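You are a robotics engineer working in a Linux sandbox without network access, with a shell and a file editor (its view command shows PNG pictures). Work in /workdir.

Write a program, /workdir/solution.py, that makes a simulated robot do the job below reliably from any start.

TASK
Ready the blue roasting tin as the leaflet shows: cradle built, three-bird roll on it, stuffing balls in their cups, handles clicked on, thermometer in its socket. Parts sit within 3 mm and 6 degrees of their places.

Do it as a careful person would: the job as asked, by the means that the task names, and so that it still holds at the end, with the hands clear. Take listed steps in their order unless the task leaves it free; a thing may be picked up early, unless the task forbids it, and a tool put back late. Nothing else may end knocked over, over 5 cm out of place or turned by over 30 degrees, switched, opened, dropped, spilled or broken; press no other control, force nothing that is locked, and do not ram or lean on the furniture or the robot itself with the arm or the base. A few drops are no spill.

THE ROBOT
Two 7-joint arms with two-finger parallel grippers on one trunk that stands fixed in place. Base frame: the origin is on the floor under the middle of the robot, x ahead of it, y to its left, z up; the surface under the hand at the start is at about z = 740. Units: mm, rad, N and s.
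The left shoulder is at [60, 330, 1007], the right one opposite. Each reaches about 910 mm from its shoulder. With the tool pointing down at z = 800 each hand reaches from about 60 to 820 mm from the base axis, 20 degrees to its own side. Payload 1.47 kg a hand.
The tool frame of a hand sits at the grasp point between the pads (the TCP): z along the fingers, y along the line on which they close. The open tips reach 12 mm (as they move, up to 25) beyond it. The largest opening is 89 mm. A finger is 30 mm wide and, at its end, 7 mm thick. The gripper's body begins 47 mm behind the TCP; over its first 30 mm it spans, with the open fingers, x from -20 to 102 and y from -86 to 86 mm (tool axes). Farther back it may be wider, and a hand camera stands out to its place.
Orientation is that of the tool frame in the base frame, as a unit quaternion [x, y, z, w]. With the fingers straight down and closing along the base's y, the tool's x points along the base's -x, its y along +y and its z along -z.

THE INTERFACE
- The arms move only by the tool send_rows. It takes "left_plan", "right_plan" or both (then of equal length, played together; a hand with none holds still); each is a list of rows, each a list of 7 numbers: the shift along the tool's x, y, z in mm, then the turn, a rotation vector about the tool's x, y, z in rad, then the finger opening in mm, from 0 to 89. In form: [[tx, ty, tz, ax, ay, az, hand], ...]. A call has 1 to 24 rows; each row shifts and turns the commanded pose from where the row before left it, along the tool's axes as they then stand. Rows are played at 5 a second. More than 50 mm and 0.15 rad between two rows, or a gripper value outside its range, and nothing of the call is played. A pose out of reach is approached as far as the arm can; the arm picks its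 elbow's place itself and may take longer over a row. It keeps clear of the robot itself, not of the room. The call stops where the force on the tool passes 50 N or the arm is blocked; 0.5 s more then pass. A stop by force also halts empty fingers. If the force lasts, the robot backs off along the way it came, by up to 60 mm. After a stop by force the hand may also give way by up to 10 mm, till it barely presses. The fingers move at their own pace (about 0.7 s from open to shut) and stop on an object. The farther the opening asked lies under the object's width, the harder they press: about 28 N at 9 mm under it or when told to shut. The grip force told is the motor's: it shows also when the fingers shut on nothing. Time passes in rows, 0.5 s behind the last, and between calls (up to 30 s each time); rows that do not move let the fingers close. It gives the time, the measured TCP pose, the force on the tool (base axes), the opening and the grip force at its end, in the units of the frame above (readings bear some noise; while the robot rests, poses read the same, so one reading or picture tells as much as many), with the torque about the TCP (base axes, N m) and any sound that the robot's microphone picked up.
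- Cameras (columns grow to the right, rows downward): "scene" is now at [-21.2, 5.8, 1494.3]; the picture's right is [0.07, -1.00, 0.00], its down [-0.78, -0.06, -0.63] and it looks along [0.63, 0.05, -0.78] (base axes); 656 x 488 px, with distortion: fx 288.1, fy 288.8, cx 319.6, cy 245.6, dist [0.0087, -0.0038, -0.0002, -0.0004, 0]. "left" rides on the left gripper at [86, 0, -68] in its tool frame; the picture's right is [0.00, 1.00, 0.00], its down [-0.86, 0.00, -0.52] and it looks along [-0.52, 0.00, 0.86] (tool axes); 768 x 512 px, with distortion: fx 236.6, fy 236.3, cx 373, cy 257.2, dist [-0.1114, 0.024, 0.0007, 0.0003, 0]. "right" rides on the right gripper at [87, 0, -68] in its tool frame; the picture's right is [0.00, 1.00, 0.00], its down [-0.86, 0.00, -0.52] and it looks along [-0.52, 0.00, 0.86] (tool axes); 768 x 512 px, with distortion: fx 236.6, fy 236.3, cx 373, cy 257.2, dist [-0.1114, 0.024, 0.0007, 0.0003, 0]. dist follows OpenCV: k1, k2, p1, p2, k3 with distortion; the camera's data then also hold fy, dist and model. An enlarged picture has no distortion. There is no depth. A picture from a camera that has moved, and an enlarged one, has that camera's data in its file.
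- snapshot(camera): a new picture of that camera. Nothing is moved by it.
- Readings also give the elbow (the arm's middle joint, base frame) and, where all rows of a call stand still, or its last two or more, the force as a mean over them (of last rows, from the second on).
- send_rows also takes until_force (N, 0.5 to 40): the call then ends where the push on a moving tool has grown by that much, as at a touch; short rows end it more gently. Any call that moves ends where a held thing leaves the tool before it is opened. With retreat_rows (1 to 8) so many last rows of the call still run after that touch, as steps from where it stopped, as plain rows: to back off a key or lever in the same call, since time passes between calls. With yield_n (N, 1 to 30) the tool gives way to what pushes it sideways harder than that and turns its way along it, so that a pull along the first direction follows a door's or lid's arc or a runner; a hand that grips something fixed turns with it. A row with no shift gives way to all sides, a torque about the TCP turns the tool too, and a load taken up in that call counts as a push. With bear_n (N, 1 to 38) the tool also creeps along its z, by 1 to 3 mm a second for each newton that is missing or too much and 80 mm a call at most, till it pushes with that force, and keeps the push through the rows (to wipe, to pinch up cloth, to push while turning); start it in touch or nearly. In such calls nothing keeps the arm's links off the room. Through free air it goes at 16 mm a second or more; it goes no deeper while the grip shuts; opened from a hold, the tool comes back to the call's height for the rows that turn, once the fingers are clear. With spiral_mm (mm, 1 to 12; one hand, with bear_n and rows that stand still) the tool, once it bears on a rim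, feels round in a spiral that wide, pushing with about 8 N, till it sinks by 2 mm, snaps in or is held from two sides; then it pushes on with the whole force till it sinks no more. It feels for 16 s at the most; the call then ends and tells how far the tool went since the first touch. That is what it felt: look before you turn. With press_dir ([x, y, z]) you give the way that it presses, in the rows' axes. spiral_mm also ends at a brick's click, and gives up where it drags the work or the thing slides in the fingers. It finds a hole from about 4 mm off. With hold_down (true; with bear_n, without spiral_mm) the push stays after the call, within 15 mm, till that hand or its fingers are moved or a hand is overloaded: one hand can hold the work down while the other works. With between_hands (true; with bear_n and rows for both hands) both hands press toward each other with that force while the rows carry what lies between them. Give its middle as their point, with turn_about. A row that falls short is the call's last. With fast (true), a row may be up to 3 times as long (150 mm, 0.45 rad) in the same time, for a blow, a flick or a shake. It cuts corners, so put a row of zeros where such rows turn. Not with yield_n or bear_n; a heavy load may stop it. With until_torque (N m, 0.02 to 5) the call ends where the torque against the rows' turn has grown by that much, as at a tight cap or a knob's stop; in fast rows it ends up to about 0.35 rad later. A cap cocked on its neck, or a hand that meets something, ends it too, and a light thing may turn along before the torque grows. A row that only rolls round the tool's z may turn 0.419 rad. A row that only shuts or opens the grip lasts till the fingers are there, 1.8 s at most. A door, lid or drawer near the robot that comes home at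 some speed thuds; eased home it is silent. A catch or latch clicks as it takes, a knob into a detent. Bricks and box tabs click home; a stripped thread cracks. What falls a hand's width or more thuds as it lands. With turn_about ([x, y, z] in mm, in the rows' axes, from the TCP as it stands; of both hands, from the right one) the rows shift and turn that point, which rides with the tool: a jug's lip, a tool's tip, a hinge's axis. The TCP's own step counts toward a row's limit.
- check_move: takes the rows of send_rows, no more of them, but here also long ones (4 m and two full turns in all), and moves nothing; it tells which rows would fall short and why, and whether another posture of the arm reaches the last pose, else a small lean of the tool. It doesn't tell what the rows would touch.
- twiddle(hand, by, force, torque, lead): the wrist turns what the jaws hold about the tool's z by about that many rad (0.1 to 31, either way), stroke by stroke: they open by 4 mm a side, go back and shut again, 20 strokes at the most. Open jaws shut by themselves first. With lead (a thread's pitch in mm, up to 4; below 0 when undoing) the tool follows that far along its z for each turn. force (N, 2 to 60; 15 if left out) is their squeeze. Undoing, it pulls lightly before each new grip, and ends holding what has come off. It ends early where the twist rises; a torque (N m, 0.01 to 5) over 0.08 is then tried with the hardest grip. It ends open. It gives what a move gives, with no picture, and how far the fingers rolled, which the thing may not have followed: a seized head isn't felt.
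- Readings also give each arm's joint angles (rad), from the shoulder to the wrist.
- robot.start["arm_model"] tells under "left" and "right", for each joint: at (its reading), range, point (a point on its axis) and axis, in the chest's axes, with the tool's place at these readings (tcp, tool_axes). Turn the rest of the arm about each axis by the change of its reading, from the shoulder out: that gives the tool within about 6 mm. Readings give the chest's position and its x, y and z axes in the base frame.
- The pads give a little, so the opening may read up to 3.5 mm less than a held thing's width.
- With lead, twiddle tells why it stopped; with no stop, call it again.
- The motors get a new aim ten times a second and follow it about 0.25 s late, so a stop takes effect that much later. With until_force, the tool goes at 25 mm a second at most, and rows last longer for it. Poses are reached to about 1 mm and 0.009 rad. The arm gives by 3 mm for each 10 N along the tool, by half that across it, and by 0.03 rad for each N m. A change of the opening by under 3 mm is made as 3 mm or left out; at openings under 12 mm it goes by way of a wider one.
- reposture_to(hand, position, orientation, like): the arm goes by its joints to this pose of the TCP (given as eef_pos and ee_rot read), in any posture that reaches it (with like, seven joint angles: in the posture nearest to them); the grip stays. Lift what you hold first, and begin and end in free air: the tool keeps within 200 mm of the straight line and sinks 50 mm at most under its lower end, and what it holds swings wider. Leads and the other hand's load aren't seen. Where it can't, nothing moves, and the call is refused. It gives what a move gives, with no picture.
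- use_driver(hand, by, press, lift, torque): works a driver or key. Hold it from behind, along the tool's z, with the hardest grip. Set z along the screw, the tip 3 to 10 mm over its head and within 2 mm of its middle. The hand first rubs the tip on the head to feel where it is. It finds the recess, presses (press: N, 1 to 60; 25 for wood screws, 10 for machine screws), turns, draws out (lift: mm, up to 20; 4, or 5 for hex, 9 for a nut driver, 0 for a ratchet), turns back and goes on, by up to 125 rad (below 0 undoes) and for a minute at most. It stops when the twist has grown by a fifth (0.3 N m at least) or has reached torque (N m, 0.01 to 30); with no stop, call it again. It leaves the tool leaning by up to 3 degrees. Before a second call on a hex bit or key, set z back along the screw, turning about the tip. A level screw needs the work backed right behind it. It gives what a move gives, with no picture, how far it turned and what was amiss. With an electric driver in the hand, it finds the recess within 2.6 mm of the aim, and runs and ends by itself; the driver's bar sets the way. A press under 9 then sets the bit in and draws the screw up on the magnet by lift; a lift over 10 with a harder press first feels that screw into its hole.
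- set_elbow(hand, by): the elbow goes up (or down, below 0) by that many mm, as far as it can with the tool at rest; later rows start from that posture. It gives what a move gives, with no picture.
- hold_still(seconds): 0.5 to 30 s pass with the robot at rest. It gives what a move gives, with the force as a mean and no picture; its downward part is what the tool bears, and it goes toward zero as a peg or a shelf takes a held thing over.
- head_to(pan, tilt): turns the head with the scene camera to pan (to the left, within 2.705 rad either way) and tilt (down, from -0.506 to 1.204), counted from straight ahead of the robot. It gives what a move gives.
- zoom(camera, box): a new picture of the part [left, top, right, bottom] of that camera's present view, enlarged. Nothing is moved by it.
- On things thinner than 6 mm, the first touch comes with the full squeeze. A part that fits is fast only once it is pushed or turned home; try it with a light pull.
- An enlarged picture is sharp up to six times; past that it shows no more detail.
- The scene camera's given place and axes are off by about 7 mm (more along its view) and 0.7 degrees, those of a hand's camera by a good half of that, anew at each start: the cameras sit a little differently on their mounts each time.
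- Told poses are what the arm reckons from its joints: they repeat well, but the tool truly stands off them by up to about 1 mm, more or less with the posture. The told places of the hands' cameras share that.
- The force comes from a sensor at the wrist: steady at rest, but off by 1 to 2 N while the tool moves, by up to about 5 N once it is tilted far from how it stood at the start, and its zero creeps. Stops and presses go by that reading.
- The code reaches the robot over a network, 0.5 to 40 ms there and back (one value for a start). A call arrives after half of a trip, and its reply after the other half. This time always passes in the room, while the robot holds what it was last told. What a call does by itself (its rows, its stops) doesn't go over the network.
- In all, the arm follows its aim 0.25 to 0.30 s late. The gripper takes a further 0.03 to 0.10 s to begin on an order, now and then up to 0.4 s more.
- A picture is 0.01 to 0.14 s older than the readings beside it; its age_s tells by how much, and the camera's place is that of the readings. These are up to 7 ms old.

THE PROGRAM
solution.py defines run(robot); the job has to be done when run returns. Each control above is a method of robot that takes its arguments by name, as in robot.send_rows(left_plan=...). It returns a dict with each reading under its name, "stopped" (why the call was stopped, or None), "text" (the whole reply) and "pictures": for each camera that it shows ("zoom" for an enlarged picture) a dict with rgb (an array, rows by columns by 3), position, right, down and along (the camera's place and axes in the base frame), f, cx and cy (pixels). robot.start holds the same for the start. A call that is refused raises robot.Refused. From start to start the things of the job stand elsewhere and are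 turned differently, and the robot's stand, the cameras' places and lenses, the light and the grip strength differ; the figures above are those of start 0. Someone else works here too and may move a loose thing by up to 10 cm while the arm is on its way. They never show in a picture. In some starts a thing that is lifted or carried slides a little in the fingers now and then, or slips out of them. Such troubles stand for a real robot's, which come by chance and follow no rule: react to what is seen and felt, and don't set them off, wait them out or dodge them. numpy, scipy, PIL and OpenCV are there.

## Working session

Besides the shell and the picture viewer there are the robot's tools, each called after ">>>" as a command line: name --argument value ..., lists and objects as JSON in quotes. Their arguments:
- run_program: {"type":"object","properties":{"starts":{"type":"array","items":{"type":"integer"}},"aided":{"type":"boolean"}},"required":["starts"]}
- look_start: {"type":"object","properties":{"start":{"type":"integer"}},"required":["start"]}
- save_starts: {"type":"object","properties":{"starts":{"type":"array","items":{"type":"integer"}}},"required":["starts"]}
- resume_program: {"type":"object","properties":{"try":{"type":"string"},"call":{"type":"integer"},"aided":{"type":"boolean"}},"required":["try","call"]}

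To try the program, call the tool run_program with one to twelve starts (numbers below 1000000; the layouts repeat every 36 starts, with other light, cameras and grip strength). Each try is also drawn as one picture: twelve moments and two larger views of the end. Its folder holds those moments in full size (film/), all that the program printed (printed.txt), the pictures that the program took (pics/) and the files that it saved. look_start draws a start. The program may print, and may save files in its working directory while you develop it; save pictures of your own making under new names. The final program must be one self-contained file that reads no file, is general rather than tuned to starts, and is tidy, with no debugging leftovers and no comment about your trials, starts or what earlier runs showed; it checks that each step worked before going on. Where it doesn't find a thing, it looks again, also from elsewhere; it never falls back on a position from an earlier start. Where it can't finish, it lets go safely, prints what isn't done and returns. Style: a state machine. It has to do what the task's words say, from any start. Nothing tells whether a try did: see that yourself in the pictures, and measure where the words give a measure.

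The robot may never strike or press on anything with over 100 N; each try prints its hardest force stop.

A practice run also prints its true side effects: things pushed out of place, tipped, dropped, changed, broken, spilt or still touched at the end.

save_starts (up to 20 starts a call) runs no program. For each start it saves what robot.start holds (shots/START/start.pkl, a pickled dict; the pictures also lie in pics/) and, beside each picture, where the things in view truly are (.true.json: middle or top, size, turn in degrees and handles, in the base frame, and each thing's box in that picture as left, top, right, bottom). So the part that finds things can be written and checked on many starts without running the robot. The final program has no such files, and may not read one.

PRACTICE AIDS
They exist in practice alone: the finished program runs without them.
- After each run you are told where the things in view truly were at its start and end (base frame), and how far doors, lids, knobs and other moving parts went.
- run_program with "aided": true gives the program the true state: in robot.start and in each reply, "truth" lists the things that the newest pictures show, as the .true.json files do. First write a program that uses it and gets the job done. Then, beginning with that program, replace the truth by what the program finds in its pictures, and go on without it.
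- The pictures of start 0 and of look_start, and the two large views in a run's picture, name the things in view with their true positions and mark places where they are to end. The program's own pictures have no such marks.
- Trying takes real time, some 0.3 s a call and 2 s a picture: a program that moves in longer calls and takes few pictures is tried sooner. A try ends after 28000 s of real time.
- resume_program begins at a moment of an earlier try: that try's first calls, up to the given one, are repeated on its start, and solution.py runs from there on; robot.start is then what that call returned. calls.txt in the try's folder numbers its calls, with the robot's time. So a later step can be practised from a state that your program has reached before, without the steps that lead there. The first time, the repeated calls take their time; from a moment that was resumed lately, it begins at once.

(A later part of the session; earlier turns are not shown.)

```bash
cd /workdir && cat src/27_kinds.py src/70_plan.py
```

```text
def fingertips(gap):
    """How far the fingertips reach beyond the tool's origin at an opening."""
    return np.sqrt(55 ** 2 - (gap / 2 - 9) ** 2) - 30


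@dataclass(eq=False)
class Grip:
    """A pose of the tool in a thing's frame, and how wide the thing is there. A rough grip only serves to shift it.

    The fingers go deeper by sink unless they touch the floor first, as their rounded ends would squeeze a thin thing out."""

    pose: np.ndarray
    width: float
    cost: float = 0.0
    rough: bool = False
    sink: float = 0.0


@dataclass(eq=False)
class Kind:
    """A sort of thing.

    rests: the ways it lies on a floor at z = 0, under the sign by which it is then first noticed.
    period: the turn on the floor after which it looks the same. proof: the least support that counts as seen.
    twins: moves that leave it the same. The fingers come wider than a grip's width by margin, shut under it by bite (food
    only so far that it keeps no dent) and let go by slack. squashed: how it looks in the fingers, if they change it.
    sidestep leads from one close look at it to the next (tool axes). tumbles: more ways it may lie after a fall."""

    name: str
    shape: Shape
    rests: dict
    period: float
    colour: str = ""
    proof: float = 0.4
    count: int = 1
    twins: list = ()
    grips: list = ()
    margin: float = 10.0
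    bite: float = 10.0
    slack: float = 10.0
    squashed: "Kind" = None
    spin_axis: int = None
    sidestep: tuple = (0, 45, 0)
    tumbles: list = ()

    def locate(self, pictures, T, span, grain=0.7):
        span = np.array(span, float)
        if self is BALL:
            return locate_ball(pictures, T, span)
        if self.spin_axis is not None:
            span[3 + self.spin_axis] = 0
        return locate(pictures, self.shape, T, span, grain)


@dataclass(eq=False)
class Thing:
    kind: Kind
    pose: np.ndarray

    @property
    def skin(self):
        return carry(self.pose, self.kind.shape.skin)

    @property
    def solids(self):
        return self.kind.shape.solids_at(self.pose)


def grips(width, depth, pitches=(0,), rolls=(0,), offsets=(0,), at=np.eye(4), cost=0.0, rough=False, sink=0.0):
    """Grips from above that close along y, the fingertips depth beyond the point at."""
    return [Grip(at @ turn(X, 180) @ turn(Y, pitch) @ turn(X, roll) @ shift(offset, 0, depth - fingertips(width)),
                 width, cost + 0.03 * abs(offset) + 0.01 * abs(roll), rough, sink)
            for pitch, roll, offset in itertools.product(pitches, rolls, offsets)]


def spins(axis, angles, flips=(np.eye(4),)):
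    return [turn(axis, angle) @ flip for angle in angles for flip in flips]


FINGERS, IN_STAND = fingers_shape(), shift(0, 0, 68)
POST_GRIPS = [grip for y, (pitch, offset, depth) in itertools.product((52.3, -52.3), (
    (0, 0, 4), (25, 0, 8), (-25, 0, 8), (45, 15, 3), (-45, -15, 3), (55, 15, 2.6), (-55, -15, 2.6), (80, 8, 1.5), (-80, -8, 1.5)))
              for grip in grips(11, depth, (pitch,), offsets=(offset,), at=shift(0, y, 58), rough=True)]
ROOM = Kind("table", room_shape(), {}, 360)
LEAFLET = Kind("leaflet", leaflet_shape(), {}, 360)
TIN = Kind("tin", tin_shape(), {"blue": [np.eye(4)]}, 180, "blue", 0.3)
TRAY = Kind("tray", tray_shape(), {"white": [np.eye(4)]}, 90, "white")
STAND = Kind("stand", stand_shape(), {"brown": [np.eye(4)]}, 0, "brown", 0.5)
FRAME = Kind("frame", frame_shape(), {"rack": [shift(0, 0, 8)]}, 180, proof=0.36, count=2, twins=HALF_TURNS,
             grips=grips(6, 0, (0, 8, 16, -8, -16), at=flat(0, 0, 19, 90)) + POST_GRIPS, margin=14, slack=14,
             tumbles=[shift(0, 0, z) @ turn(Y, tilt) for z, tilt in ((1, 0), (3, 25), (3, 50), (3, 70), (3.5, 90), (22, 104))])
ROD = Kind("rod", rod_shape(), {"rack": [shift(0, 0, 19.5)], "lines": [shift(0, 0, 6)]}, 180, proof=0.28, count=5,
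           twins=spins(X, range(-30, 31, 5), HALF_TURNS),
           grips=grips(6.5, 7, (0, 10, -10), sink=1.5) + grips(6.5, 4.5, (0, 10, -10, 20, -20), cost=2.0, sink=3)
           + grips(6.5, 4.5, (0, 15, -15), offsets=(20, -20, 40, -40, 60, -60), rough=True, sink=3)
           + grips(6.5, 2, (10, -10), offsets=(0, 40, -40), cost=3.0, rough=True, sink=3),
           margin=9, slack=9, spin_axis=0, tumbles=[shift(0, 0, z) @ turn(Y, tilt) for z, tilt in ((40, 0), (28, 12), (28, -12))])
ROLL = Kind("roll", roll_shape(), {"meat": [shift(0, 0, 28.3)]}, 180, "meat", 0.3,
            twins=spins(X, range(-20, 21, 5), HALF_TURNS), grips=grips(55.5, 8, (0, 10, -10, 20, -20)),
            margin=15, bite=9, slack=8, spin_axis=0, tumbles=[shift(0, 0, 60)],
            squashed=Kind("squashed roll", squashed_roll_shape(), {}, 180, proof=0.3, spin_axis=0))
BALL = Kind("ball", Sphere(15.5), {"crust": [shift(0, 0, 15.3)]}, 0, "crust", 0.45, count=8,
            twins=spins(Z, range(0, 360, 15)),
            grips=grips(31, 5, (0, 4, 7, 10, 16, 23, 30, -10), (0, 8, -8), (0, 4, -4))
            + grips(31, 3.5, (0, 4, 7, 10, 20), (15, -15, 21, -21), (0, 4), cost=0.5) + grips(31, 5, (38, 45), rough=True),
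            margin=11, bite=2.6, slack=6, sidestep=(-70, 0, 0), tumbles=[shift(0, 0, 50)])
HANDLE = Kind("handle", handle_shape(), {"red": [shift(0, 0, 7.5)]}, 180, "red", count=2, twins=HALF_TURNS,
              grips=grips(18, 0, (0, 10, -10, 20, -20))
              + grips(18, 0, (0, 20, -20), (10, -10), rough=True, sink=3)
              + grips(18, 0, (0, 20, -20, 35, -35), offsets=(40, -40), cost=1.0, rough=True), slack=1.5,
              tumbles=[shift(0, 0, 9) @ turn(X, 90), shift(0, 0, 45), shift(0, 0, 25) @ turn(Y, 15), shift(0, 0, 25) @ turn(Y, -15)])
THERMOMETER = Kind("thermometer", thermometer_shape(),
                   {"corners": [shift(0, 0, 19.4) @ turn(Y, 90), shift(0, 0, 20.5) @ turn(Y, 74.7)]}, 360, proof=0.28,
                   twins=spins(Z, range(0, 360, 10)),
                   grips=grips(39, 6, (0, 10, 20, 30))
                   + grips(39, 7, (-22, -30, -38, -45, -52), offsets=(0, 6), cost=0.5)
                   + grips(39, 7, (36, 42, 48), offsets=(0, -6, 6), cost=0.5)
                   + grips(39, 5, (60, -60, 75, -75, 90, -90, 105, -105, 120, -120), rough=True)
                   + grips(13, -7, (0, 20, -20), at=turn(X, 90), rough=True),
                   margin=11, slack=5, spin_axis=2,
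                   tumbles=[IN_STAND, shift(0, 0, 6.7) @ turn(Y, 180), shift(0, 0, 25) @ turn(Y, 125)])
PARTS = FRAME, ROD, ROLL, BALL, HANDLE, THERMOMETER


class Rack:
    """The rack in which all the parts of a kind lie side by side: its own kind, their kind as one row, their slots."""

    def __init__(self, kind, shape, slots):
        self.kind, row = Kind("rack", shape, {}, 180), Shape()
        self.slots = [slot @ kind.rests["rack"][0] for slot in slots]
        for slot in self.slots:
            row.add(kind.shape, slot)
        self.row = Kind(kind.name + "s", row, {"rack": [np.eye(4)]}, 180, proof=kind.proof)


RACKS = {FRAME: Rack(FRAME, rack_shape((45, 50), (17, 31), 21), [shift(x) for x in (-24, 24)]),
         ROD: Rack(ROD, rack_shape((70, 77), (55, 65), 24), [shift(0, y) for y in range(-64, 65, 32)])}


@dataclass(eq=False)
class Place:
    """Where a part belongs in the tin's frame. It goes in from entry mm above; part is what sits there."""

    kind: Kind
    pose: np.ndarray
    entry: float
    part: Thing = None


def leaflet_steps():
    """The places of all parts, in the leaflet's order. Places in one list may be filled in any order."""
    rods = [Place(ROD, shift(0, y, TIN_FLOOR + z), 14) for y, z in NOTCHES]
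    return [[Place(FRAME, shift(x, 0, TIN_FLOOR), 20) for x in (SLOT_X, -SLOT_X)],
            rods[:1], rods[1:3], rods[3:],
            [Place(ROLL, shift(0, 0, TIN_FLOOR + 59.4), 3)],
            [Place(BALL, shift(x, y, TIN_FLOOR + 15.3), 3) for x, y in CUPS],
            [Place(HANDLE, flat(x, 0, TIN_FLOOR + 75.2 + 7.5, 90), 12) for x in (SLOT_X, -SLOT_X)],
            [Place(THERMOMETER, shift(SOCKET_X, 0, TIN_FLOOR + 63), 14)]]


# ---------------------------------------------------------------- choosing grips and paths

HOVER, LEAST_ROOM = 70.0, 0.6


@dataclass(eq=False)
class Move:
    """One hand takes a thing with the tool at pick, and lets go of it with the tool at put.

    place is None where the thing is only shifted, and grip too where the fingers, open by opening, only drag it."""

    hand: Hand
    thing: Thing
    grip: Grip
    opening: float
    pick: np.ndarray
    put: np.ndarray
    place: Place = None
    shifts: bool = True


def backed(T, by=HOVER):
    return T @ shift(0, 0, -by)


class Options:
    """Tool poses for one end of a move, by grip, site and twin. The room round one is checked once it is a favourite."""

    def __init__(self, hand, holds, sites, clutter_at, spread):
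        self.side, self.holds, self.clutter_at, self.spread = hand.side, holds, clutter_at, spread
        self.poses = poses = sites @ np.array([grip.pose for grip in holds])[:, None, None]
        lean = np.degrees(np.arccos(np.clip(-poses[..., 2, 2], -1, 1)))
        heights = sites[..., 2, 3] - sites[..., 2, 3].min(-1, keepdims=True)
        self.costs = np.where(lean < 62, 0.03 * lean + 0.5 * heights, np.inf)
        for variants in (poses, backed(poses), raised(poses, 50)):
            able = np.isfinite(self.costs)
            self.costs[able] += strain(hand.side, variants[able]) / 3
        for T in hand.failures:
            self.costs += 6 * (np.abs(poses - T).max(-2) @ [25, 25, 25, 1] < 9)
        self.checked = np.zeros(self.costs.shape, bool)

    def best(self):
        return self.costs.reshape(len(self.costs), -1).min(1)

    def favourite(self, k):
        return (k, *np.unravel_index(self.costs[k].argmin(), self.costs.shape[1:]))

    def settled(self, k):
        """Whether the favourite with grip k has been checked before; checks it otherwise."""
        index = self.favourite(k)
        if self.checked[index]:
            return True
        T, clutter, shut, room = self.poses[index], self.clutter_at(index[1]), self.holds[k].width, 12.0
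        wide = shut + self.spread
        for pose, gap in ((T, wide), (T, shut), (backed(T, 20), wide), (backed(T), wide), (raised(T, 20), shut),
                          (raised(T, 50), shut)):
            room = clutter.round_hand(pose, gap, room) if room > LEAST_ROOM else room
        for pose in (T, backed(T), raised(T, 50)):
            room = min(room, clutter.round_arm(self.side, pose) / 2) if room > LEAST_ROOM else room
        self.costs[index] += 6 / room - 6 / 12 if room > LEAST_ROOM else np.inf
        self.checked[index] = True
        return False


def plan_move(world, hands, things, goals, rough=False):
    """The easiest way to take one of the things to one of the goal poses, or None. The first hand is preferred."""
    kind = things[0].kind
    holds = [grip for grip in kind.grips if rough or not grip.rough]
    starts = np.array([thing.pose for thing in things])[:, None] @ np.array(kind.twins)
    round_thing = functools.cache(lambda k: world.clutter(things[k]))
    round_goal = world.clutter(things[0] if len(things) == 1 else None)
    choices = [(hand, Options(hand, holds, starts, round_thing, kind.margin),
                Options(hand, holds, np.array(goals)[None], lambda _: round_goal, kind.slack)) for hand in hands]
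    extras = np.add.outer(0.7 * np.arange(len(hands)), [grip.cost for grip in holds])
    while True:
        totals = np.array([picks.best() + puts.best() for _, picks, puts in choices]) + extras
        choice, k = np.unravel_index(totals.argmin(), totals.shape)
        if np.isinf(totals[choice, k]):
            return None
        hand, picks, puts = choices[choice]
        if puts.settled(k) and picks.settled(k):
            pick, put = picks.favourite(k), puts.favourite(k)
            return Move(hand, things[pick[1]], holds[k], holds[k].width + kind.margin, picks.poses[pick], puts.poses[put])


def plan_put(world, hand, width, goals):
    """The best of the goal poses for the thing that the hand holds, or None."""
    held, clutter = world.held, world.clutter()
    puts = Options(hand, [Grip(inverse(held.pose), width)], np.array(goals)[None], lambda _: clutter,
                   held.kind.slack)
    while np.isfinite(puts.best()[0]):
        if puts.settled(0):
            return goals[puts.favourite(0)[2]]
    return None


def seats(world, place):
    """All the poses in which a part may be let go of at its place."""
    twins = place.kind.twins
    if place.kind is BALL:
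        twins = [raised(T, by) for T in spins(Z, (90, 98, 82), HALF_TURNS) for by in (0, 5, 9)]
    if place.kind is THERMOMETER:
        twins = [raised(T, 18) for T in twins]
    return world.tin.pose @ place.pose @ np.array(twins)


def free_spots(world, without=None):
    """Spots on the free table in front of the robot, the handiest first."""
    xs, ys = np.arange(max(world.bounds()[0][0] + 60, 300), 640, 20), np.arange(-300, 400, 20)
    spots = np.array([spot for spot in itertools.product(xs, ys) if world.floor((*spot, 0)) == TABLE])
    spots = spots[cKDTree(world.clutter(without).points[:, :2]).query(spots)[0] > 45]
    return spots[np.argsort(np.linalg.norm((spots - [400, 0]) * [1, 1.3], axis=1))]


def rest_spots(world, thing, count=14):
    """Poses in which the thing could be laid down on the free table."""
    kind, low = thing.kind, world.bounds()[0]
    taken = cKDTree(world.clutter(thing).points[:, :2])
    rest, chosen, poses = list(kind.rests.values())[-1][-1], [], []
    for spot in free_spots(world, thing):
        if len(chosen) < count and all(np.linalg.norm(spot - other) > 50 for other in chosen):
            turned = [flat(*spot, TABLE, yaw) @ rest for yaw in np.arange(0, kind.period or 1, 30)]
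            turned = [T for T in turned if taken.query(carry(T, kind.shape.skin[::5])[:, :2])[0].min() > 25
                      and carry(T, kind.shape.skin)[:, 0].min() > low[0] + 25]
            chosen, poses = chosen + [spot] * bool(turned), poses + turned
    return poses


def plan_relay(world, hands, things, goals):
    """A move to a spot from which a second move reaches one of the goals."""
    kind = things[0].kind
    stops = [Thing(kind, T) for T in rest_spots(world, things[0])]
    for _ in range(4):
        onward = plan_move(world, world.hands, stops, goals) if stops else None
        if not onward:
            return None
        move = plan_move(world, hands, things, onward.thing.pose @ np.array(kind.twins), rough=True)
        if move:
            return move
        stops.remove(onward.thing)
    return None


def plan_drag(world, hands, thing):
    """A move that hooks the fingers behind a handle, at its middle or else at one end, and draws it toward free room."""
    clutter, inward = world.clutter(thing), unit((*free_spots(world)[0], TABLE) - thing.pose[:3, 3])
    hooks = [(0, 60, distance) for distance in (90, 75, 60, 45, 30)] + [(along, 4, 35) for along in (20, -20, 48, -48)]
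    for (along, opening, distance), lean, twin, flip, hand in itertools.product(hooks, (15, 25, 35, 42, 49), HALF_TURNS,
                                                                                HALF_TURNS, hands):
        toward = thing.pose @ twin @ turn(Z, 90)
        pick = (toward @ shift(-12 - 9.5 * np.tan(np.radians(lean)), along, -2) @ turn(X, 180) @ turn(Y, -lean)
                @ shift(-15, 0, -fingertips(opening)) @ flip)
        slides = [shift(*toward[:3, 0] * by) for by in np.linspace(0, distance, 5)]
        poses = [slide @ T for slide in slides[::2] for T in (pick, backed(pick))]
        if (toward[:3, 0] @ inward > 0.2 and np.isfinite(strain(hand.side, np.array(poses))).all()
                and all(clutter.gap_to(carry(slide, thing.skin)) > 5 for slide in slides[1:])
                and all(clutter.round(hand.side, T, opening) > 2 for T in poses)):
            return Move(hand, thing, None, opening, pick, slides[-1] @ pick)
    return None


def plan_step(world, hands, things, place):
    """A move straight to the place, or else one that makes such a move possible."""
    goals = seats(world, place)
    move = plan_move(world, hands, things, goals)
    if move:
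        move.place, move.shifts = place, False
    move = move or plan_relay(world, hands, things, goals)
    for thing in things if place.kind is HANDLE else ():
        move = move or plan_drag(world, hands, thing)
    return move


def within_reach(side, T):
    """T, drawn in toward the shoulder as far as the arm needs."""
    inward = unit((shoulder(side) - T[:3, 3]) * [1, 1, 0])
    poses = np.array([shift(*(inward * by)) @ T for by in range(0, 200, 10)])
    return poses[(posture(side, poses)[0][:, 3] > 0.66).argmax()]


def detours(side, A, B):
    """Ways from A to B as lists of stops: straight, then over ever higher arches, then round by chance."""
    def lifted(T, height):
        return within_reach(side, raised(T, height - T[2, 3])) if height > T[2, 3] else T

    for height in (0, 850, 875, 900, 930, 970):
        yield [A, lifted(A, height), lifted(B, height), B]
    random = np.random.default_rng(0)
    for k in range(400):
        stops = []
        for near, far in ((A, B), (B, A)):
            T = (near if random.random() < 0.7 else far).copy()
            T[:3, 3] = near[:3, 3] + (far - near)[:3, 3] * random.uniform(0, 0.5)
            scatter = (30 + k / 3) * random.normal([-0.4, -0.4 * side, 0.8], 0.7)
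            scatter[2] = max(scatter[2], min(A[2, 3], B[2, 3]) - T[2, 3])
            stops.append(within_reach(side, shift(*scatter) @ T))
        yield [A, *stops, B]


def plan_path(hand, goal, clutter, load=None):
    """Straight legs from the hand's pose to goal that keep clear, or None. load: points on what the hand holds."""
    def room(T):
        space = clutter.round(hand.side, T, max(hand.opening, hand.gap), 16)
        if load is not None:
            points = carry(T, load)
            space = min(space, clutter.gap_to(points), points[:, 2].min() - TABLE)
        return space

    def passable(path):
        if np.abs(np.diff(posture(hand.side, path)[0], axis=0)).max() > 0.6:
            return False
        if np.isinf(strain(hand.side, path[2:], 0.15)).any():
            return False
        needs = np.min([0.7 * space - 1 + 0.08 * np.linalg.norm(path[:, :3, 3] - T[:3, 3], axis=1)
                        for T, space in ends], 0)
        return all(room(path[k]) >= min(needs[k], 14) for k in np.random.default_rng(0).permutation(len(path)))

    ends = [(T, room(T)) for T in (hand.aim, goal)]
    for stops in detours(hand.side, hand.aim, goal):
        legs = [sweep(hand.side, A, B) for A, B in zip(stops, stops[1:]) if A is not B]
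        if passable(np.concatenate(legs)):
            return legs
    return None


def stretches(legs):
    """The legs, cut up and grouped so that the tool turns only a little in each group: the elbow drifts as it turns."""
    groups = [[]]
    for leg in legs:
        first, *others = np.array_split(leg, int(sum(apart(A, B)[1] for A, B in zip(leg, leg[1:])) / 50) + 1)
        groups[-1].append(first)
        groups += [[piece] for piece in others]
    return groups


def viewpoint(hand, clutter, point, distance, twist_by=0.0):
    """A pose from which the hand's camera sees the point, the camera's side turned by twist_by from outward."""
    outward = unit((point - shoulder(hand.side))[:2])
    yaw = np.degrees(np.arctan2(outward[1], outward[0])) + twist_by
    for farther, lean, slant in itertools.product((0, 40, 90), (0, 15, 30), (26, 13, 0)):
        T = tool_pose((0, 0, 0), yaw, outward * lean)
        ray = carry(T @ turn(Y, -slant), Z)
        T = shift(*(point - (distance + farther) * ray - carry(T, hand.camera_on_tool[:3, 3]))) @ T
        if strain(hand.side, T) < 3 and clutter.round(hand.side, T, hand.opening) > 18:
            return T
    return None
```

```bash
cd /workdir && cat src/25_parts.py src/30_picture.py; cat dev/lg.py; ls runs | tail -15
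```

```text
# ---------------------------------------------------------------- the kit, measured in mm

TABLE = 740.0
ALONG_X = axes_pose((0, 0, 0), Y, X)
HALF_TURNS = [np.eye(4), turn(Z, 180)]
CUPS = [(x, y) for x in (-99, -33, 33, 99) for y in (-85.7, 85.7)]
NOTCHES = [(0, 25.4), (21, 35.9), (-21, 35.9), (41.8, 42.0), (-41.8, 42.0)]
SLOT_X, SOCKET_X, TIN_FLOOR = 95.0, 129.3, 4.0


def tin_shape():
    """Origin on the table under the middle, x toward the thermometer's socket."""
    s = Shape(3.0)
    for radius, (k, (x, y)) in itertools.product((15, 12), enumerate([(135, 95), (95, 135)] * 2)):
        corner = turn(Z, 90 * k) @ shift(x, y)
        s.circle(radius, 28.85, corner, 0, 90).line([(radius, 0, 28.85), (radius, -2 * y, 28.85)], corner)
    for k in (1, -1):
        s.box((-147, k * 107, 0), (147, k * 110, 28.6)).box((k * 147, -107, 0), (k * 150, 107, 28.6))
    for x, y in CUPS:
        s.circle(17.55, 9, shift(x, y)).circle(14.6, 9, shift(x, y))
    s.skin = np.r_[s.skin, s.points]
    for x, k in itertools.product((SLOT_X, -SLOT_X), (1, -1)):
        at = shift(x) @ np.diag([1.0, k, 1.0, 1.0])
        s.line([(-3.35, 58.25, 22.8), (3.35, 58.25, 22.8)], at)
        for j in (1, -1):
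            s.box((x + j * 3.35, k * 29.85, 3), (x + j * 7.75, k * 62.5, 19.8))
            s.box((x + j * 5.4, k * 29.85, 3), (x + j * 7.75, k * 62.5, 22.8))
            s.line([(j * 5.4, 58.25, 22.8), (j * 5.4, 29.85, 22.8), (j * 7.75, 29.85, 22.8), (j * 7.75, 62.5, 22.8),
                    (0, 62.5, 22.8)], at)
            s.line([(j * 3.35, 58.25, 19.8), (j * 3.35, 29.85, 19.8)], at)
    s.cylinder(9.6, 3, 34.2, shift(SOCKET_X), rims=())
    return s.circle(8.5, 36, shift(SOCKET_X)).circle(4.3, 34.2, shift(SOCKET_X))


def frame_shape():
    """Origin in the middle of the lower edge, x across the plate."""
    s = Shape(2.0)
    half = [(57.8, 0), (57.8, 75.2), (47.85, 75.2), (46.05, 38.7), (37.5, 38.7), (37.5, 44.1), (34.75, 48.3),
            (28.15, 48.3), (25.4, 44.1), (25.4, 32.6), (16.6, 32.6), (16.6, 38.05), (13.85, 42.25), (7.2, 42.25),
            (4.45, 38.05), (4.45, 22.1)]
    s.extrusion(half + [(-y, z) for y, z in half[::-1]], -3, 3, ALONG_X).box((-3, -57.8, 0), (3, 57.8, 22.1))
    for k in (1, -1):
        for y0, y1, z in ((4.45, 57.8, 32.6), (25.4, 57.8, 38.7), (4.45, 16.6, 38.05), (25.4, 37.5, 44.1),
                          (7.2, 13.85, 42.25), (28.15, 34.75, 48.3), (47.85, 57.8, 75.2)):
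            s.box((-3, k * y0, 22), (3, k * y1, z))
        s.cylinder(3, 75.2, 86, shift(0, k * 53), rims=(1,)).circle(2, 87, shift(0, k * 53))
    return s


def rod_shape():
    s = Shape(3.0).cylinder(3.25, -101, 101, ALONG_X, rims=())
    s.spacing = 1.0
    return s.cylinder(5.9, 101.6, 107.4, ALONG_X).cylinder(5.9, -107.4, -101.6, ALONG_X)


def handle_shape():
    s = Shape(3.0).box((-66, -9, -7.5), (66, 9, 7.5), edges=True)
    s.spacing = 1.0
    for x, z in itertools.product((53, -53), (7.5, -7.5)):
        s.circle(3.3, z, shift(x))
    return s


def thermometer_shape():
    """Origin in the middle of the head, the stem along -z."""
    return Shape(2.0).cylinder(19.5, -5.7, 5.7).circle(17.7, 6.7).cylinder(4, -63, -5.7, rims=(0,))


def stand_shape():
    return Shape(2.0).cylinder(28, 0, 5).cylinder(11, 5, 33).circle(4.4, 32)


def roll_shape():
    s = Shape(3.0).cylinder(28.9, -66, 66, ALONG_X, rims=()).cylinder(25.5, -73, 73, ALONG_X, rims=())
    s.rounds, s.solids[0, :, 3] = s.rounds[s.rounds[:, 6] > 28], s.solids[0, :, 3] - 1
    for x, side in itertools.product((-54.8, -27.4, 0, 27.4, 54.8), (0.9, -0.9)):
        s.circle(28.8, x + side, ALONG_X)
    return s.cylinder(23.8, -77.5, -73, ALONG_X, rims=(0,)).cylinder(23.8, 73, 77.5, ALONG_X, rims=(1,))


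def squashed_roll_shape():
    s, section = Shape(3.0), np.diag([1, 0.85, 1.0, 1]) @ ALONG_X
    for x, radius in ((-77.5, 22.3), (-55, 28.3), (-27.5, 28.3), (0, 28.3), (27.5, 28.3), (55, 28.3), (77.5, 22.3)):
        s.circle(radius, x, section)
    a = np.radians(np.arange(12) * 30)
    return s.prism(np.c_[24 * np.cos(a), 28 * np.sin(a)], -70, 70, ALONG_X)


def tray_shape():
    s = Shape(4.0)
    for k in (1, -1):
        s.line([(-100, k * 119, 11), (100, k * 119, 11)]).line([(k * 119, -100, 11), (k * 119, 100, 11)])
    s.skin = np.r_[s.points, s.points * [0.96, 0.96, 0.8]]
    return s


def rack_shape(half, rail, height):
    """A plate with two rails along y."""
    s = Shape(4.0).box((-half[0], -half[1], 0), (*half, 7.5), edges=True)
    for k in (1, -1):
        s.box((k * rail[0], -half[1], 7), (k * rail[1], half[1], height))
    return s


def leaflet_shape():
    """Origin in the middle of the lower edge; the board leans back toward +x."""
    board = Shape(5.0, 12.0).box((0, -210, 0), (1, 210, 305), turn(Y, 17.5), edges=True)
    return board.line([(0, -200, 9), (0, 200, 9)], turn(Y, 17.5))


def fingers_shape():
    """The edges of the fully open fingers that the hand's own camera sees, in the tool frame."""
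    s = Shape(1.0)
    for ends, k in itertools.product((((15, 46.7, 10.3), (15, 50.6, 10.3)), ((12, 44.7, 10.8), (-12, 44.7, 10.8)),
                                      ((15, 52, 11), (15, 52, -1)), ((15, 44.3, 8), (15, 44.3, -24)),
                                      ((9, 57.35, 0), (9, 57.55, -22))), (1, -1)):
        s.line(np.multiply(ends, (1, k, 1)))
    return s


def room_shape():
    """Origin on the table's near left corner; its skin is the side wall with the window sill, and the back wall."""
    s = Shape(6.0).line([(0, -900, 0), (0, 0, 0), (807, 0, 0), (807, -200, 0)])
    s.skin = (Shape(mesh=16.0).prism([(-400, 0), (807, 0), (807, 0.1)], 0, 640).box((-400, -68, 225), (365, 0, 255))
              .prism([(807, 0), (807, -1000), (807.1, 0)], 0, 400)).skin
    return s


# ---------------------------------------------------------------- pictures and model fitting

def camera_pose(data):
    T = shift(*data["position"])
    u, _, v = np.linalg.svd(np.array([data["right"], data["down"], data["along"]]).T)
    T[:3, :3] = u @ v
    return T


class Picture:
    """An enlarged, undistorted picture. screens are solids (base frame) that may stand in the way."""

    def __init__(self, data, mount=np.eye(4)):
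        self.rgb = np.ascontiguousarray(data["rgb"])
        self.told = camera_pose(data)
        self.pose = self.told @ mount
        self.f, self.centre = data["f"], np.array([data["cx"], data["cy"]])
        self.screens = self.fingers = []
        self.size = np.array(self.rgb.shape[1::-1])
        self.tone = cv2.GaussianBlur(np.log(self.rgb.astype(np.float32) + 25), (0, 0), 0.9)
        self.fields = {}

    @property
    def eye(self):
        return self.pose[:3, 3]

    def project(self, points, pose=None):
        local = carry(inverse(self.pose if pose is None else pose), points)
        return self.f * local[..., :2] / np.maximum(local[..., 2:], 1.0) + self.centre

    def rays(self, pixels):
        pixels = (np.asarray(pixels, float) - self.centre) / self.f
        return unit(np.concatenate([pixels, np.ones_like(pixels[..., :1])], -1)) @ self.pose[:3, :3].T

    def at_height(self, pixels, z):
        rays = self.rays(pixels)
        return self.eye + rays * (z - self.eye[2]) / np.minimum(rays[..., 2:], -0.02)

    def scale(self, point):
        """Pixels per mm at a point."""
        return self.f / max((point - self.eye) @ self.pose[:3, 2], 10.0)

    def shows(self, pixels, border=4):
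        return ((pixels >= border) & (pixels < self.size - border)).all(-1)

    def field(self, blur):
        """Edge direction as a doubled-angle complex number: 1 long on a clear edge, 0 on a plain surface."""
        blur = round(blur * 2) / 2
        if blur not in self.fields:
            if blur:
                field = cv2.GaussianBlur(self.field(0).view(np.float32).reshape(*self.size[::-1], 2), (0, 0), blur)
            else:
                gx, gy = (cv2.Sobel(self.tone, -1, *d, scale=0.125) for d in ((1, 0), (0, 1)))
                xx, yy, xy = (cv2.GaussianBlur((a * b).sum(2), (0, 0), 0.7) for a, b in ((gx, gx), (gy, gy), (gx, gy)))
                floor = 8 * np.median((xx + yy)[::4, ::4]) + 2e-4
                field = np.dstack([xx - yy, 2 * xy]) / (xx + yy + floor)[..., None]
            self.fields[blur] = np.ascontiguousarray(field, np.float32).view(np.complex64)[..., 0]
        return self.fields[blur]

    def outline(self, shape, T, most=None, framed=True, screened=True):
        """The shape's edges that this picture shows: points (shape frame), pixels and normals."""
        eye = carry(inverse(T), self.eye)
        points, tangents = shape.edges(eye)
        pixels = self.project(carry(T, points))
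        keep = (self.shows(pixels) | (not framed)) & (np.abs((unit(points - eye) * tangents).sum(1)) < 0.95)
        keep[keep] = ~hidden(points[keep], eye, shape.solids)
        keep[keep] = ~hidden(carry(T, points[keep]), self.eye, self.screens * screened, 1.0)
        index = np.flatnonzero(keep)
        if most and len(index) > most:
            index = index[np.linspace(0, len(index) - 1, most).astype(int)]
        along = unit(self.project(carry(T, points[index] + 0.2 * tangents[index])) - pixels[index])
        return points[index], pixels[index], along[:, ::-1] * [-1, 1]

    def without(self, things):
        """A copy that lacks the edges which these things account for."""
        field, masks = self.field(0), np.zeros((12, *self.size[::-1]), np.uint8)
        for thing in things:
            _, pixels, normals = self.outline(thing.kind.shape, thing.pose)
            scale = self.scale(thing.pose[:3, 3])
            headings = np.rint(np.arctan2(normals[:, 1], normals[:, 0]) * 12 / np.pi).astype(int) % 12
            for pixel, along, heading in zip(pixels, 2 * scale * normals[:, ::-1] * [1, -1], headings):
                cv2.line(masks[heading], *np.rint([pixel - along, pixel + along]).astype(int).tolist(), 1, int(4 * scale) + 1)
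        masks = masks | np.roll(masks, 1, 0) | np.roll(masks, -1, 0)
        headings = np.rint(np.angle(field) * 6 / np.pi).astype(int) % 12
        rest = copy.copy(self)
        rest.fields = {0: field * (np.take_along_axis(masks, headings[None], 0)[0] == 0)}
        return rest

    def agreement(self, pixels, normals, blur=0.0):
        """Per edge point: 1 where the picture has an edge in that direction, about 0 elsewhere."""
        u, v = np.moveaxis(np.clip(np.rint(pixels), 0, self.size - 1).astype(np.int32), -1, 0)
        return (self.field(blur)[v, u] * (normals[..., 0] - 1j * normals[..., 1]) ** 2).real * self.shows(pixels, 1)

    def matches(self, shape, T, reach):
        """For each shown edge point, the picture's edge across it, at most reach pixels away."""
        points, pixels, normals = self.outline(shape, T)
        if not len(points):
            return points, pixels, normals, np.zeros(0)
        steps = np.arange(-int(reach) - 3, int(reach) + 3.01, 0.5)
        profile = 0
        for side in (-2, 0, 2):
            grid = ((pixels + side * normals[:, ::-1] * [1, -1])[:, None] + steps[:, None] * normals[:, None])
            profile = profile + cv2.remap(self.tone, grid.astype(np.float32), None, cv2.INTER_LINEAR,
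                                          borderMode=cv2.BORDER_REPLICATE) / 3
        slope = np.linalg.norm(profile[:, 4:] - profile[:, :-4], axis=2) / 2
        steps = steps[3:-3]
        left, middle, right = slope[:, :-2], slope[:, 1:-1], slope[:, 2:]
        merit = np.sqrt(middle) * np.exp(-0.5 * (steps / reach) ** 2) * ((middle >= left) & (middle > right))
        row, best = np.arange(len(points)), merit.argmax(1)
        left, middle, right = left[row, best], middle[row, best], right[row, best]
        offset = steps[best] + 0.25 * (right - left) / np.maximum(2 * middle - left - right, 1e-6)
        found = pixels + offset[:, None] * normals
        weight = self.agreement(found, normals).clip(0) * (merit[row, best] > 0)
        keep = weight > 0.15
        return points[keep], found[keep], normals[keep], weight[keep]


def from_above(pictures, low, high, scale=1.25):
    """Pictures from one place, joined into one that looks straight down on the table between low and high."""
    eye = pictures[0].eye
    data = dict(position=eye, right=-Y, down=-X, along=-Z, f=scale * (eye[2] - TABLE),
                cx=scale * (high[1] - eye[1]), cy=scale * (high[0] - eye[0]))
    size = (int(scale * (high[1] - low[1])), int(scale * (high[0] - low[0])))

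    def lens(f, cx, cy):
        return np.array([[f, 0, cx], [0, f, cy], [0, 0, 1.0]])

    rays = camera_pose(data)[:3, :3] @ np.linalg.inv(lens(data["f"], data["cx"], data["cy"]))
    total = np.zeros((*size[::-1], 4), np.float32)
    for picture in pictures:
        across, down = (np.minimum(np.arange(n), np.arange(n)[::-1]).clip(2, 40) - 2 for n in picture.size)
        weight = (np.outer(down, across)[..., None] ** 2).astype(np.float32)
        layer = cv2.warpPerspective(np.dstack([picture.rgb * weight, weight]),
                                    lens(picture.f, *picture.centre) @ picture.pose[:3, :3].T @ rays, size,
                                    flags=cv2.INTER_LINEAR | cv2.WARP_INVERSE_MAP)
        total += layer
    return Picture(dict(data, rgb=(total[..., :3] / np.maximum(total[..., 3:], 1e-3)).astype(np.uint8)))


def misfit(picture, match, T, camera=None):
    """Robust residuals (pixels) of matched edges for a pose of the shape, and of the camera."""
    points, pixels, normals, weight = match
    error = ((picture.project(carry(T, points), camera) - pixels) * normals).sum(1)
    return np.sign(error) * np.sqrt(weight * np.log1p(error ** 2))


def support(pictures, shape, T):
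    """How much of the shape's outline the pictures bear out, from 0 to 1."""
    values = np.concatenate([p.agreement(*p.outline(shape, T)[1:]) for p in pictures])
    return values.sum() / (len(values) + 8)


def search(pictures, shape, T, span, grain=0.7):
    """The best pose within span (mm and degrees along and about the shape's axes) of T, coarse to fine."""
    span = np.array(span, float)
    random = np.random.default_rng(0)
    size = np.sqrt((shape.edges(carry(inverse(T), pictures[0].eye))[0] ** 2).mean(0))
    lever = np.r_[1, 1, 1, np.radians(np.sqrt((size ** 2).sum() - size ** 2)).clip(0.1)]
    views = [(p, *p.outline(shape, T, 260)) for p in pictures]
    views = [view for view in views if len(view[1])]
    if not views:
        return T
    step = grain
    while np.prod(np.ceil(2 * span * lever / step).clip(1)) > 5000:
        step *= 1.15
    counts = np.ceil(2 * span * lever / step).clip(1).astype(int)
    trials = np.array(list(itertools.product(*[(np.arange(n) + 0.5) / n * 2 - 1 for n in counts]))) * span
    while True:
        turns = Rotation.from_rotvec(trials[:, 3:], degrees=True).as_matrix().astype(np.float32)
        score = 0
        for picture, points, _, normals in views:
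            M = (inverse(picture.pose) @ T).astype(np.float32)
            local = points.astype(np.float32) @ (M[:3, :3] @ turns).transpose(0, 2, 1) + carry(M, trials[:, None, :3])
            pixels = picture.f * local[..., :2] / np.maximum(local[..., 2:], 1) + picture.centre
            blur = min(0.4 * step * picture.scale(T[:3, 3]), 14)
            score = score + picture.agreement(pixels, normals, blur).sum(1)
        best = trials[np.argsort(-score)[:30]]
        if step <= grain:
            return T @ twist(best[0])
        spread = np.minimum(0.8 * step / lever, span)
        trials = np.r_[best, (best[:, None] + random.uniform(-1, 1, (len(best), 40, 6)) * spread).reshape(-1, 6)]
        step *= 0.55


def refine(pictures, shape, T, span, prior=None):
    """T fitted to the edges nearby; it stays near prior, the more so the smaller span is."""
    span = np.array(span, float)
    free = span > 0
    prior = T if prior is None else prior
    v = untwist(inverse(prior) @ T)

    def pose(values):
        v[free] = values
        return prior @ twist(v)

    for reach in (1.2, 0.8, 0.6):
        found = [(p, p.matches(shape, T, max(1.5, reach * p.scale(T[:3, 3])))) for p in pictures]
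        result = least_squares(lambda values: np.concatenate(
            [misfit(p, m, pose(values)) for p, m in found] + [4 * values / span[free]]),
            v[free].copy(), method="lm", max_nfev=80, ftol=1e-4)
        T = pose(result.x)
    return T


def locate(pictures, shape, T, span, grain=0.7):
    """The pose near T that fits the pictures best, and its support."""
    T = refine(pictures, shape, search(pictures, shape, T, span, grain), span, T)
    return T, support(pictures, shape, T)


import sys,glob,re
# lg.py RUN from to [grep]
d=sorted(glob.glob(f'/workdir/runs/{sys.argv[1]}*'))[0]
L=open(d+'/log.txt').read().split('\n')
a=int(sys.argv[2]) if len(sys.argv)>2 else 0; b=int(sys.argv[3]) if len(sys.argv)>3 else len(L)
pat=sys.argv[4] if len(sys.argv)>4 else ''
for i,l in list(enumerate(L))[a:b]:
    if pat and not re.search(pat,l): continue
    l=re.sub(r'\s+',' ',l).replace('[ ','[').replace(' ]',']').replace(' z 0.000 0.000 1.000','').replace('-0.000','0').replace('0.000','0')
    l=re.sub(r'(left|right) joints allow[^\]]*\]','',l)
    if 'q' not in sys.argv[5:]: l=re.sub(r' q \[[^\]]*\]','',l)
    print(i,l[:330])
027_start8
027_start9
028_start14
028_start16
029_start14
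030_start10
030_start12
030_start13
030_start14
030_start15
030_start3
030_start4
030_start7
030_start8
030_start9
```

```bash
cd /workdir && python3 dev/lg.py 030_start7 770 905 | grep -v "zoom\|play "
```

```text
771  fit squashed roll (678.4 -90.4 772.4 yaw -90.0 z -0.260 -0.003 0.965) moved [-0.61 -0.56 -1.14 -0. -0.63 -0.02] proof 0.77
772  in hand [-1.23 0.5 0.78 -0.28 0.85 0.01]
773 == LIFT
775  l t 455.1 [674.57 -91.02 836.35] e [-0.13 1.06 0.56 0.19 -0.13 0.08] F [-0.5 0.4 -4.7] M [-0.08 -0.09 -0.04] gap 48.0 5.3 
777  fit squashed roll (678.3 -89.5 820.5 yaw -89.8 z -0.259 -0.020 0.966) moved [-0.24 0. -1.8 -0. 0.98 -0.] proof 0.68
778  in hand [-1.21 0.51 2.58 -0.28 -0.13 0.01]
779  fit squashed roll (678.3 -89.5 820.5 yaw -89.8 z -0.259 -0.020 0.966) moved [-0.25 0. -1.81 -0. 0.98 -0.] proof 0.69
780  in hand [-1.21 0.51 2.6 -0.28 -0.13 0.01]
781  slid? [0.49 0.68 0.69]
782 SLID [0.03 0.01 1.82 0. -0.98 0.]
783 == CARRY
784 checkpoint 33 call 275
786  l t 459.8 [614.79 32.89 899.77] e [-0.28 0.31 0.18 0.11 -0.07 -0.11] F [-0.6 0.5 -4.7] M [-0.09 -0.08 -0.01] gap 47.6 5.0 
788  l t 463.8 [546.81 174.49 868.09] e [0.34 0.11 0.47 0.07 -0.07 -0.02] F [-0.5 0.5 -4.8] M [-0.07 -0.07 0.] gap 47.6 5.1 
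790  fit tin (546.1 174.9 739.7 yaw -1.5 z -0.001 0 1.000) moved [0.01 0.17 -0.29 -0.01 -0.05 0.01] proof 0.7
792  fit squashed roll (543.3 174.3 852.4 yaw -1.5 z 0.070 -0.004 0.998) moved [-2.51 -0. 0.68 -0. 4.63 -0.] proof 0.65
793  in hand [-2.61 0.51 1.94 -0.28 -4.76 0.02]
794  fit squashed roll (543.3 174.3 852.4 yaw -1.5 z 0.072 -0.004 0.997) moved [-2.54 0. 0.68 -0. 4.7 -0.] proof 0.64
795  in hand [-2.62 0.51 1.94 -0.28 -4.83 0.02]
796  slid? [0.55 0.65 0.64]
797 SLID [-1.19 -0. -0.53 0. -4.63 0.02]
798 == CARRY
799 checkpoint 34 call 279
801  l t 466.1 [547.66 174.3 867.78] e [-0.07 0.36 0.36 0.02 0.23 -0.01] F [-0.4 0.6 -4.7] M [-0.09 -0.06 -0.01] gap 47.6 4.5 
803  fit tin (546.1 174.9 739.8 yaw -1.5 z 0 0.001 1.000) moved [0.01 0.18 -0.16 -0.03 -0.01 -0.02] proof 0.76
805  fit squashed roll (545.4 173.8 851.8 yaw -1.5 z -0.013 0 1.000) moved [-0.08 0. 0. -0. 0.16 -0.] proof 0.65
806  in hand [-2.64 0.51 1.94 -0.28 -4.92 0.02]
807  fit squashed roll (544.3 173.9 853.2 yaw -1.5 z 0.036 -0.001 0.999) moved [-1.21 0. 1.36 -0. 2.92 -0.] proof 0.67
808  in hand [-3. 0.5 0.56 -0.28 -7.68 0.03]
809  slid? [0.65 0.65 0.67]
810 == SEAT
811 checkpoint 35 call 282
813  l t 468.3 [547.87 175.1 824.68] e [0.09 -0.38 0.47 0.02 0.11 -0.02] F [-0.6 0.5 -4.7] M [-0.08 -0.09 0.] gap 47.6 5.0 
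815  l t 469.3 [548.06 175. 825.08] e [0.44 -0.59 0.11 0.02 0.23 -0.02] F [-0.6 0.5 -4.7] M [-0.08 -0.08 0.] gap 47.6 4.8 
817  l t 470.3 [547.96 175. 824.98] e [0.6 -0.82 0.22 0.02 0.23 -0.02] F [-0.6 0.4 -4.7] M [-0.07 -0.07 0.] gap 47.6 4.9 
819  l t 471.2 [546.97 173.8 824.58] e [-0.23 0.22 0.54 0.02 0.11 -0.02] F [-0.4 0.6 -4.4] M [-0.07 -0.05 -0.02] gap 47.6 4.7 
821  l t 472.2 [548.06 175.1 825.18] e [0.31 -0.36 -0.01 0.02 0.23 -0.02] F [-0.3 0.4 -4.8] M [-0.07 -0.04 0.] gap 47.6 5.1 
823  l t 475.2 [547.47 174.7 819.08] e [0.04 0.04 -3.45 0.02 0.11 -0.02] F [-0.3 0.6 -3.2] M [-0.1 -0.04 -0.01] gap 47.6 4.8 stopped in row 12 (left hand): the force on the tool changed by as much as was asked; the 
824 seat height 0.94 error [-0.25 -0.02]
825 == RELEASE
826 checkpoint 36 call 288
828  l t 476.2 [547.47 174.7 819.28] e [-0.26 0.05 -0.22 0.02 0.11 -0.02] F [-0.6 0.7 -0.5] M [-0.11 -0.08 -0.01] gap 63.6 0.1 
830  l t 477.8 [544.67 174.5 843.98] e [-0.73 0.2 -0.08 0.02 0.11 -0.02] F [-0.5 0.5 -0.6] M [-0.07 -0.07 0.] gap 63.6 0.1 
832  l t 479.6 [540.97 174.7 888.78] e [-0.21 -0.12 -0.03 0.02 0.11 -0.02] F [-0.5 0.6 -0.7] M [-0.1 -0.08 -0.01] gap 63.6 0.0 
833 == CHECK
836  l t 481.4 [539.77 129.7 888.48] e [-0.24 -0.1 0.05 0.02 0.11 -0.02] F [-0.7 0.7 -0.6] M [-0.11 -0.09 -0.01] gap 63.6 0.1 
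838  fit tin (546.0 174.9 739.9 yaw -1.5 z 0 0.001 1.000) moved [-0.02 0.05 -0.07 -0.04 0.02 -0.01] proof 0.74
839  fit roll (548.7 174.8 803.4 yaw -1.2) moved [2.61 0.03 0. 0. 0. 0.28] proof 0.55
840  fit roll (548.2 174.9 803.7 yaw -1.4 z 0.028 -0.001 1.000) moved [2.12 0.06 0.35 -0. 1.59 0.12] proof 0.56
841 placed roll [2.61 0.03 0. 0. 0. 0.28]
842 SETBACK the roll doesn't sit right
843 == RECOVER
844 checkpoint 37 call 294
846  l t 485.1 [539.36 129.2 928.68] e [-0.61 0.41 -0.19 0.02 0.23 -0.02] F [-0.5 0.6 -0.8] M [-0.09 -0.08 -0.01] gap 63.6 0.0 
847 == CHOOSE
848 checkpoint 38 call 295
849 move left roll (548.7 174.8 817.1 yaw -1.2 z 0 0 -1.000) -> (546.1 174.8 817.1 yaw -1.5 z 0 0 -1.000) True
850 == AIM
852  l t 486.8 [547.01 129.89 886.89] e [-0.69 -0.06 0.21 0.23 0.23 0.25] F [-0.5 0.5 -0.5] M [-0.09 -0.06 0.01] gap 70.5 0.0 
855  l t 488.7 [548.21 175.09 887.19] e [-0.46 -0.27 -0.09 0.23 0.23 0.25] F [-0.7 0.4 -0.5] M [-0.05 -0.1 0.01] gap 70.5 0.1 
857  fit roll (548.1 174.9 802.0 yaw -1.1 z 0.014 0 1.000) moved [-0.59 0.11 -1.39 -0. 0.79 0.1] proof 0.59
858  fit roll (546.9 175.1 801.2 yaw -1.0 z 0.047 -0.001 0.999) moved [-1.77 0.28 -2.19 -0. 2.67 0.25] proof 0.59
859 == GRASP
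861  l t 491.4 [548.12 174.8 847.49] e [-0.59 0.13 0.23 0.11 0.33 0.01] F [-0.7 0.6 -0.6] M [-0.09 -0.08 0.] gap 70.5 0.0 
863  fit roll (547.9 175.8 802.0 yaw -1.7 z 0.014 0 1.000) moved [-0.2 0.89 0. 0. 0. -0.57] proof 0.56
865  l t 494.4 [547.72 175.2 815.29] e [-0.56 -0.26 0.43 0.11 0.33 0.01] F [-0.6 0.8 -0.6] M [-0.13 -0.08 0.01] gap 70.5 0.0 
867  l t 495.8 [547.72 175. 816.09] e [-0.56 -0.06 -0.37 0.11 0.33 0.12] F [-0.1 0.7 -0.3] M [-0.09 0.07 0.] gap 42.8 14.1 
869  l t 497.1 [547.82 175.1 816.09] e [-0.46 -0.16 -0.37 0.11 0.1 0.12] F [-0.6 0.6 -0.4] M [-0.09 -0.08 0.01] gap 54.3 0.1 
871  l t 498.6 [547.82 175.1 815.69] e [-0.46 -0.16 0.03 0.11 0.1 0.12] F [-0.6 0.7 -0.4] M [-0.11 -0.09 0.01] gap 58.8 1.7 
873  l t 500.8 [547.92 174.89 816.29] e [-0.36 0.04 -0.57 0.22 -0.01 0.12] F [-0.8 0.5 -0.5] M [-0.08 -0.11 0.01] gap 42.4 0.0 stopped in row 1 (left hand): the held thing left the tool; the commanded pose is now the measured one 
875  l t 502.1 [547.82 175.59 815.49] e [-0.46 -0.66 0.23 0.33 -0.13 0.12] F [-0.3 1.4 -0.5] M [0.02 -0.17 0.04] gap 46.8 3.3 
876 held [0.46 0.65 -0.23 -0.33 0.13 -0.12]
878  fit squashed roll (548.6 175.6 800.6 yaw -1.1 z -0.013 0.002 1.000) moved [0.35 0.04 -1.24 0. -1.47 0.11] proof 0.62
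879  in hand [0.47 -0.11 1.01 -0.33 1.6 -0.24]
880 == LIFT
882  l t 504.0 [547.82 175.49 865.09] e [-0.46 -0.56 0.63 0.33 -0.13 0.12] F [-0.3 1. -6.4] M [-0.04 -0.04 0.02] gap 46.4 2.3 
884  fit squashed roll (549.7 175.5 845.4 yaw -1.1 z 0.059 0 0.998) moved [1.09 -0. -4.91 -0. 4.12 -0.] proof 0.47
885  in hand [2.68 -0.09 5.9 -0.34 -2.52 -0.22]
886  fit squashed roll (546.1 175.6 844.5 yaw -1.1 z 0.114 -0.001 0.993) moved [-2.48 -0. -5.69 -0. 7.3 -0.] proof 0.65
887  in hand [-0.11 -0.07 6.83 -0.35 -5.7 -0.21]
888  slid? [0.28 0.47 0.65]
889 SLID [-0.44 0.04 5.76 -0.03 -7.3 0.04]
890 == CARRY
891 checkpoint 39 call 310
893  l t 505.9 [544.95 174.69 873.28] e [-0.28 0.1 -0.67 0.19 0.16 0.12] F [-0.9 0.6 -0.5] M [-0.09 -0.15 0.] gap 45.2 0.1 stopped in row 6 (left hand): the held thing left the tool; the commanded pose is now the measured one 
894 SETBACK the arm was stopped on its way
895 == RECOVER
896 checkpoint 40 call 311
897 LOST roll
899  l t 508.2 [545.15 174.29 913.18] e [-0.08 0.49 -0.55 0.08 0.05 -0.] F [-0.7 0.8 -0.8] M [-0.12 -0.11 -0.01] gap 45.2 0.1 
900 == INSPECT
901 checkpoint 41 call 312
903  l t 510.2 [517.08 168.72 917.79] e [-0.06 0.63 -0.47 0.49 0.15 -0.2] F [-0.5 0.6 -0.6] M [-0.1 -0.07 0.] gap 45.2 0.0 
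```

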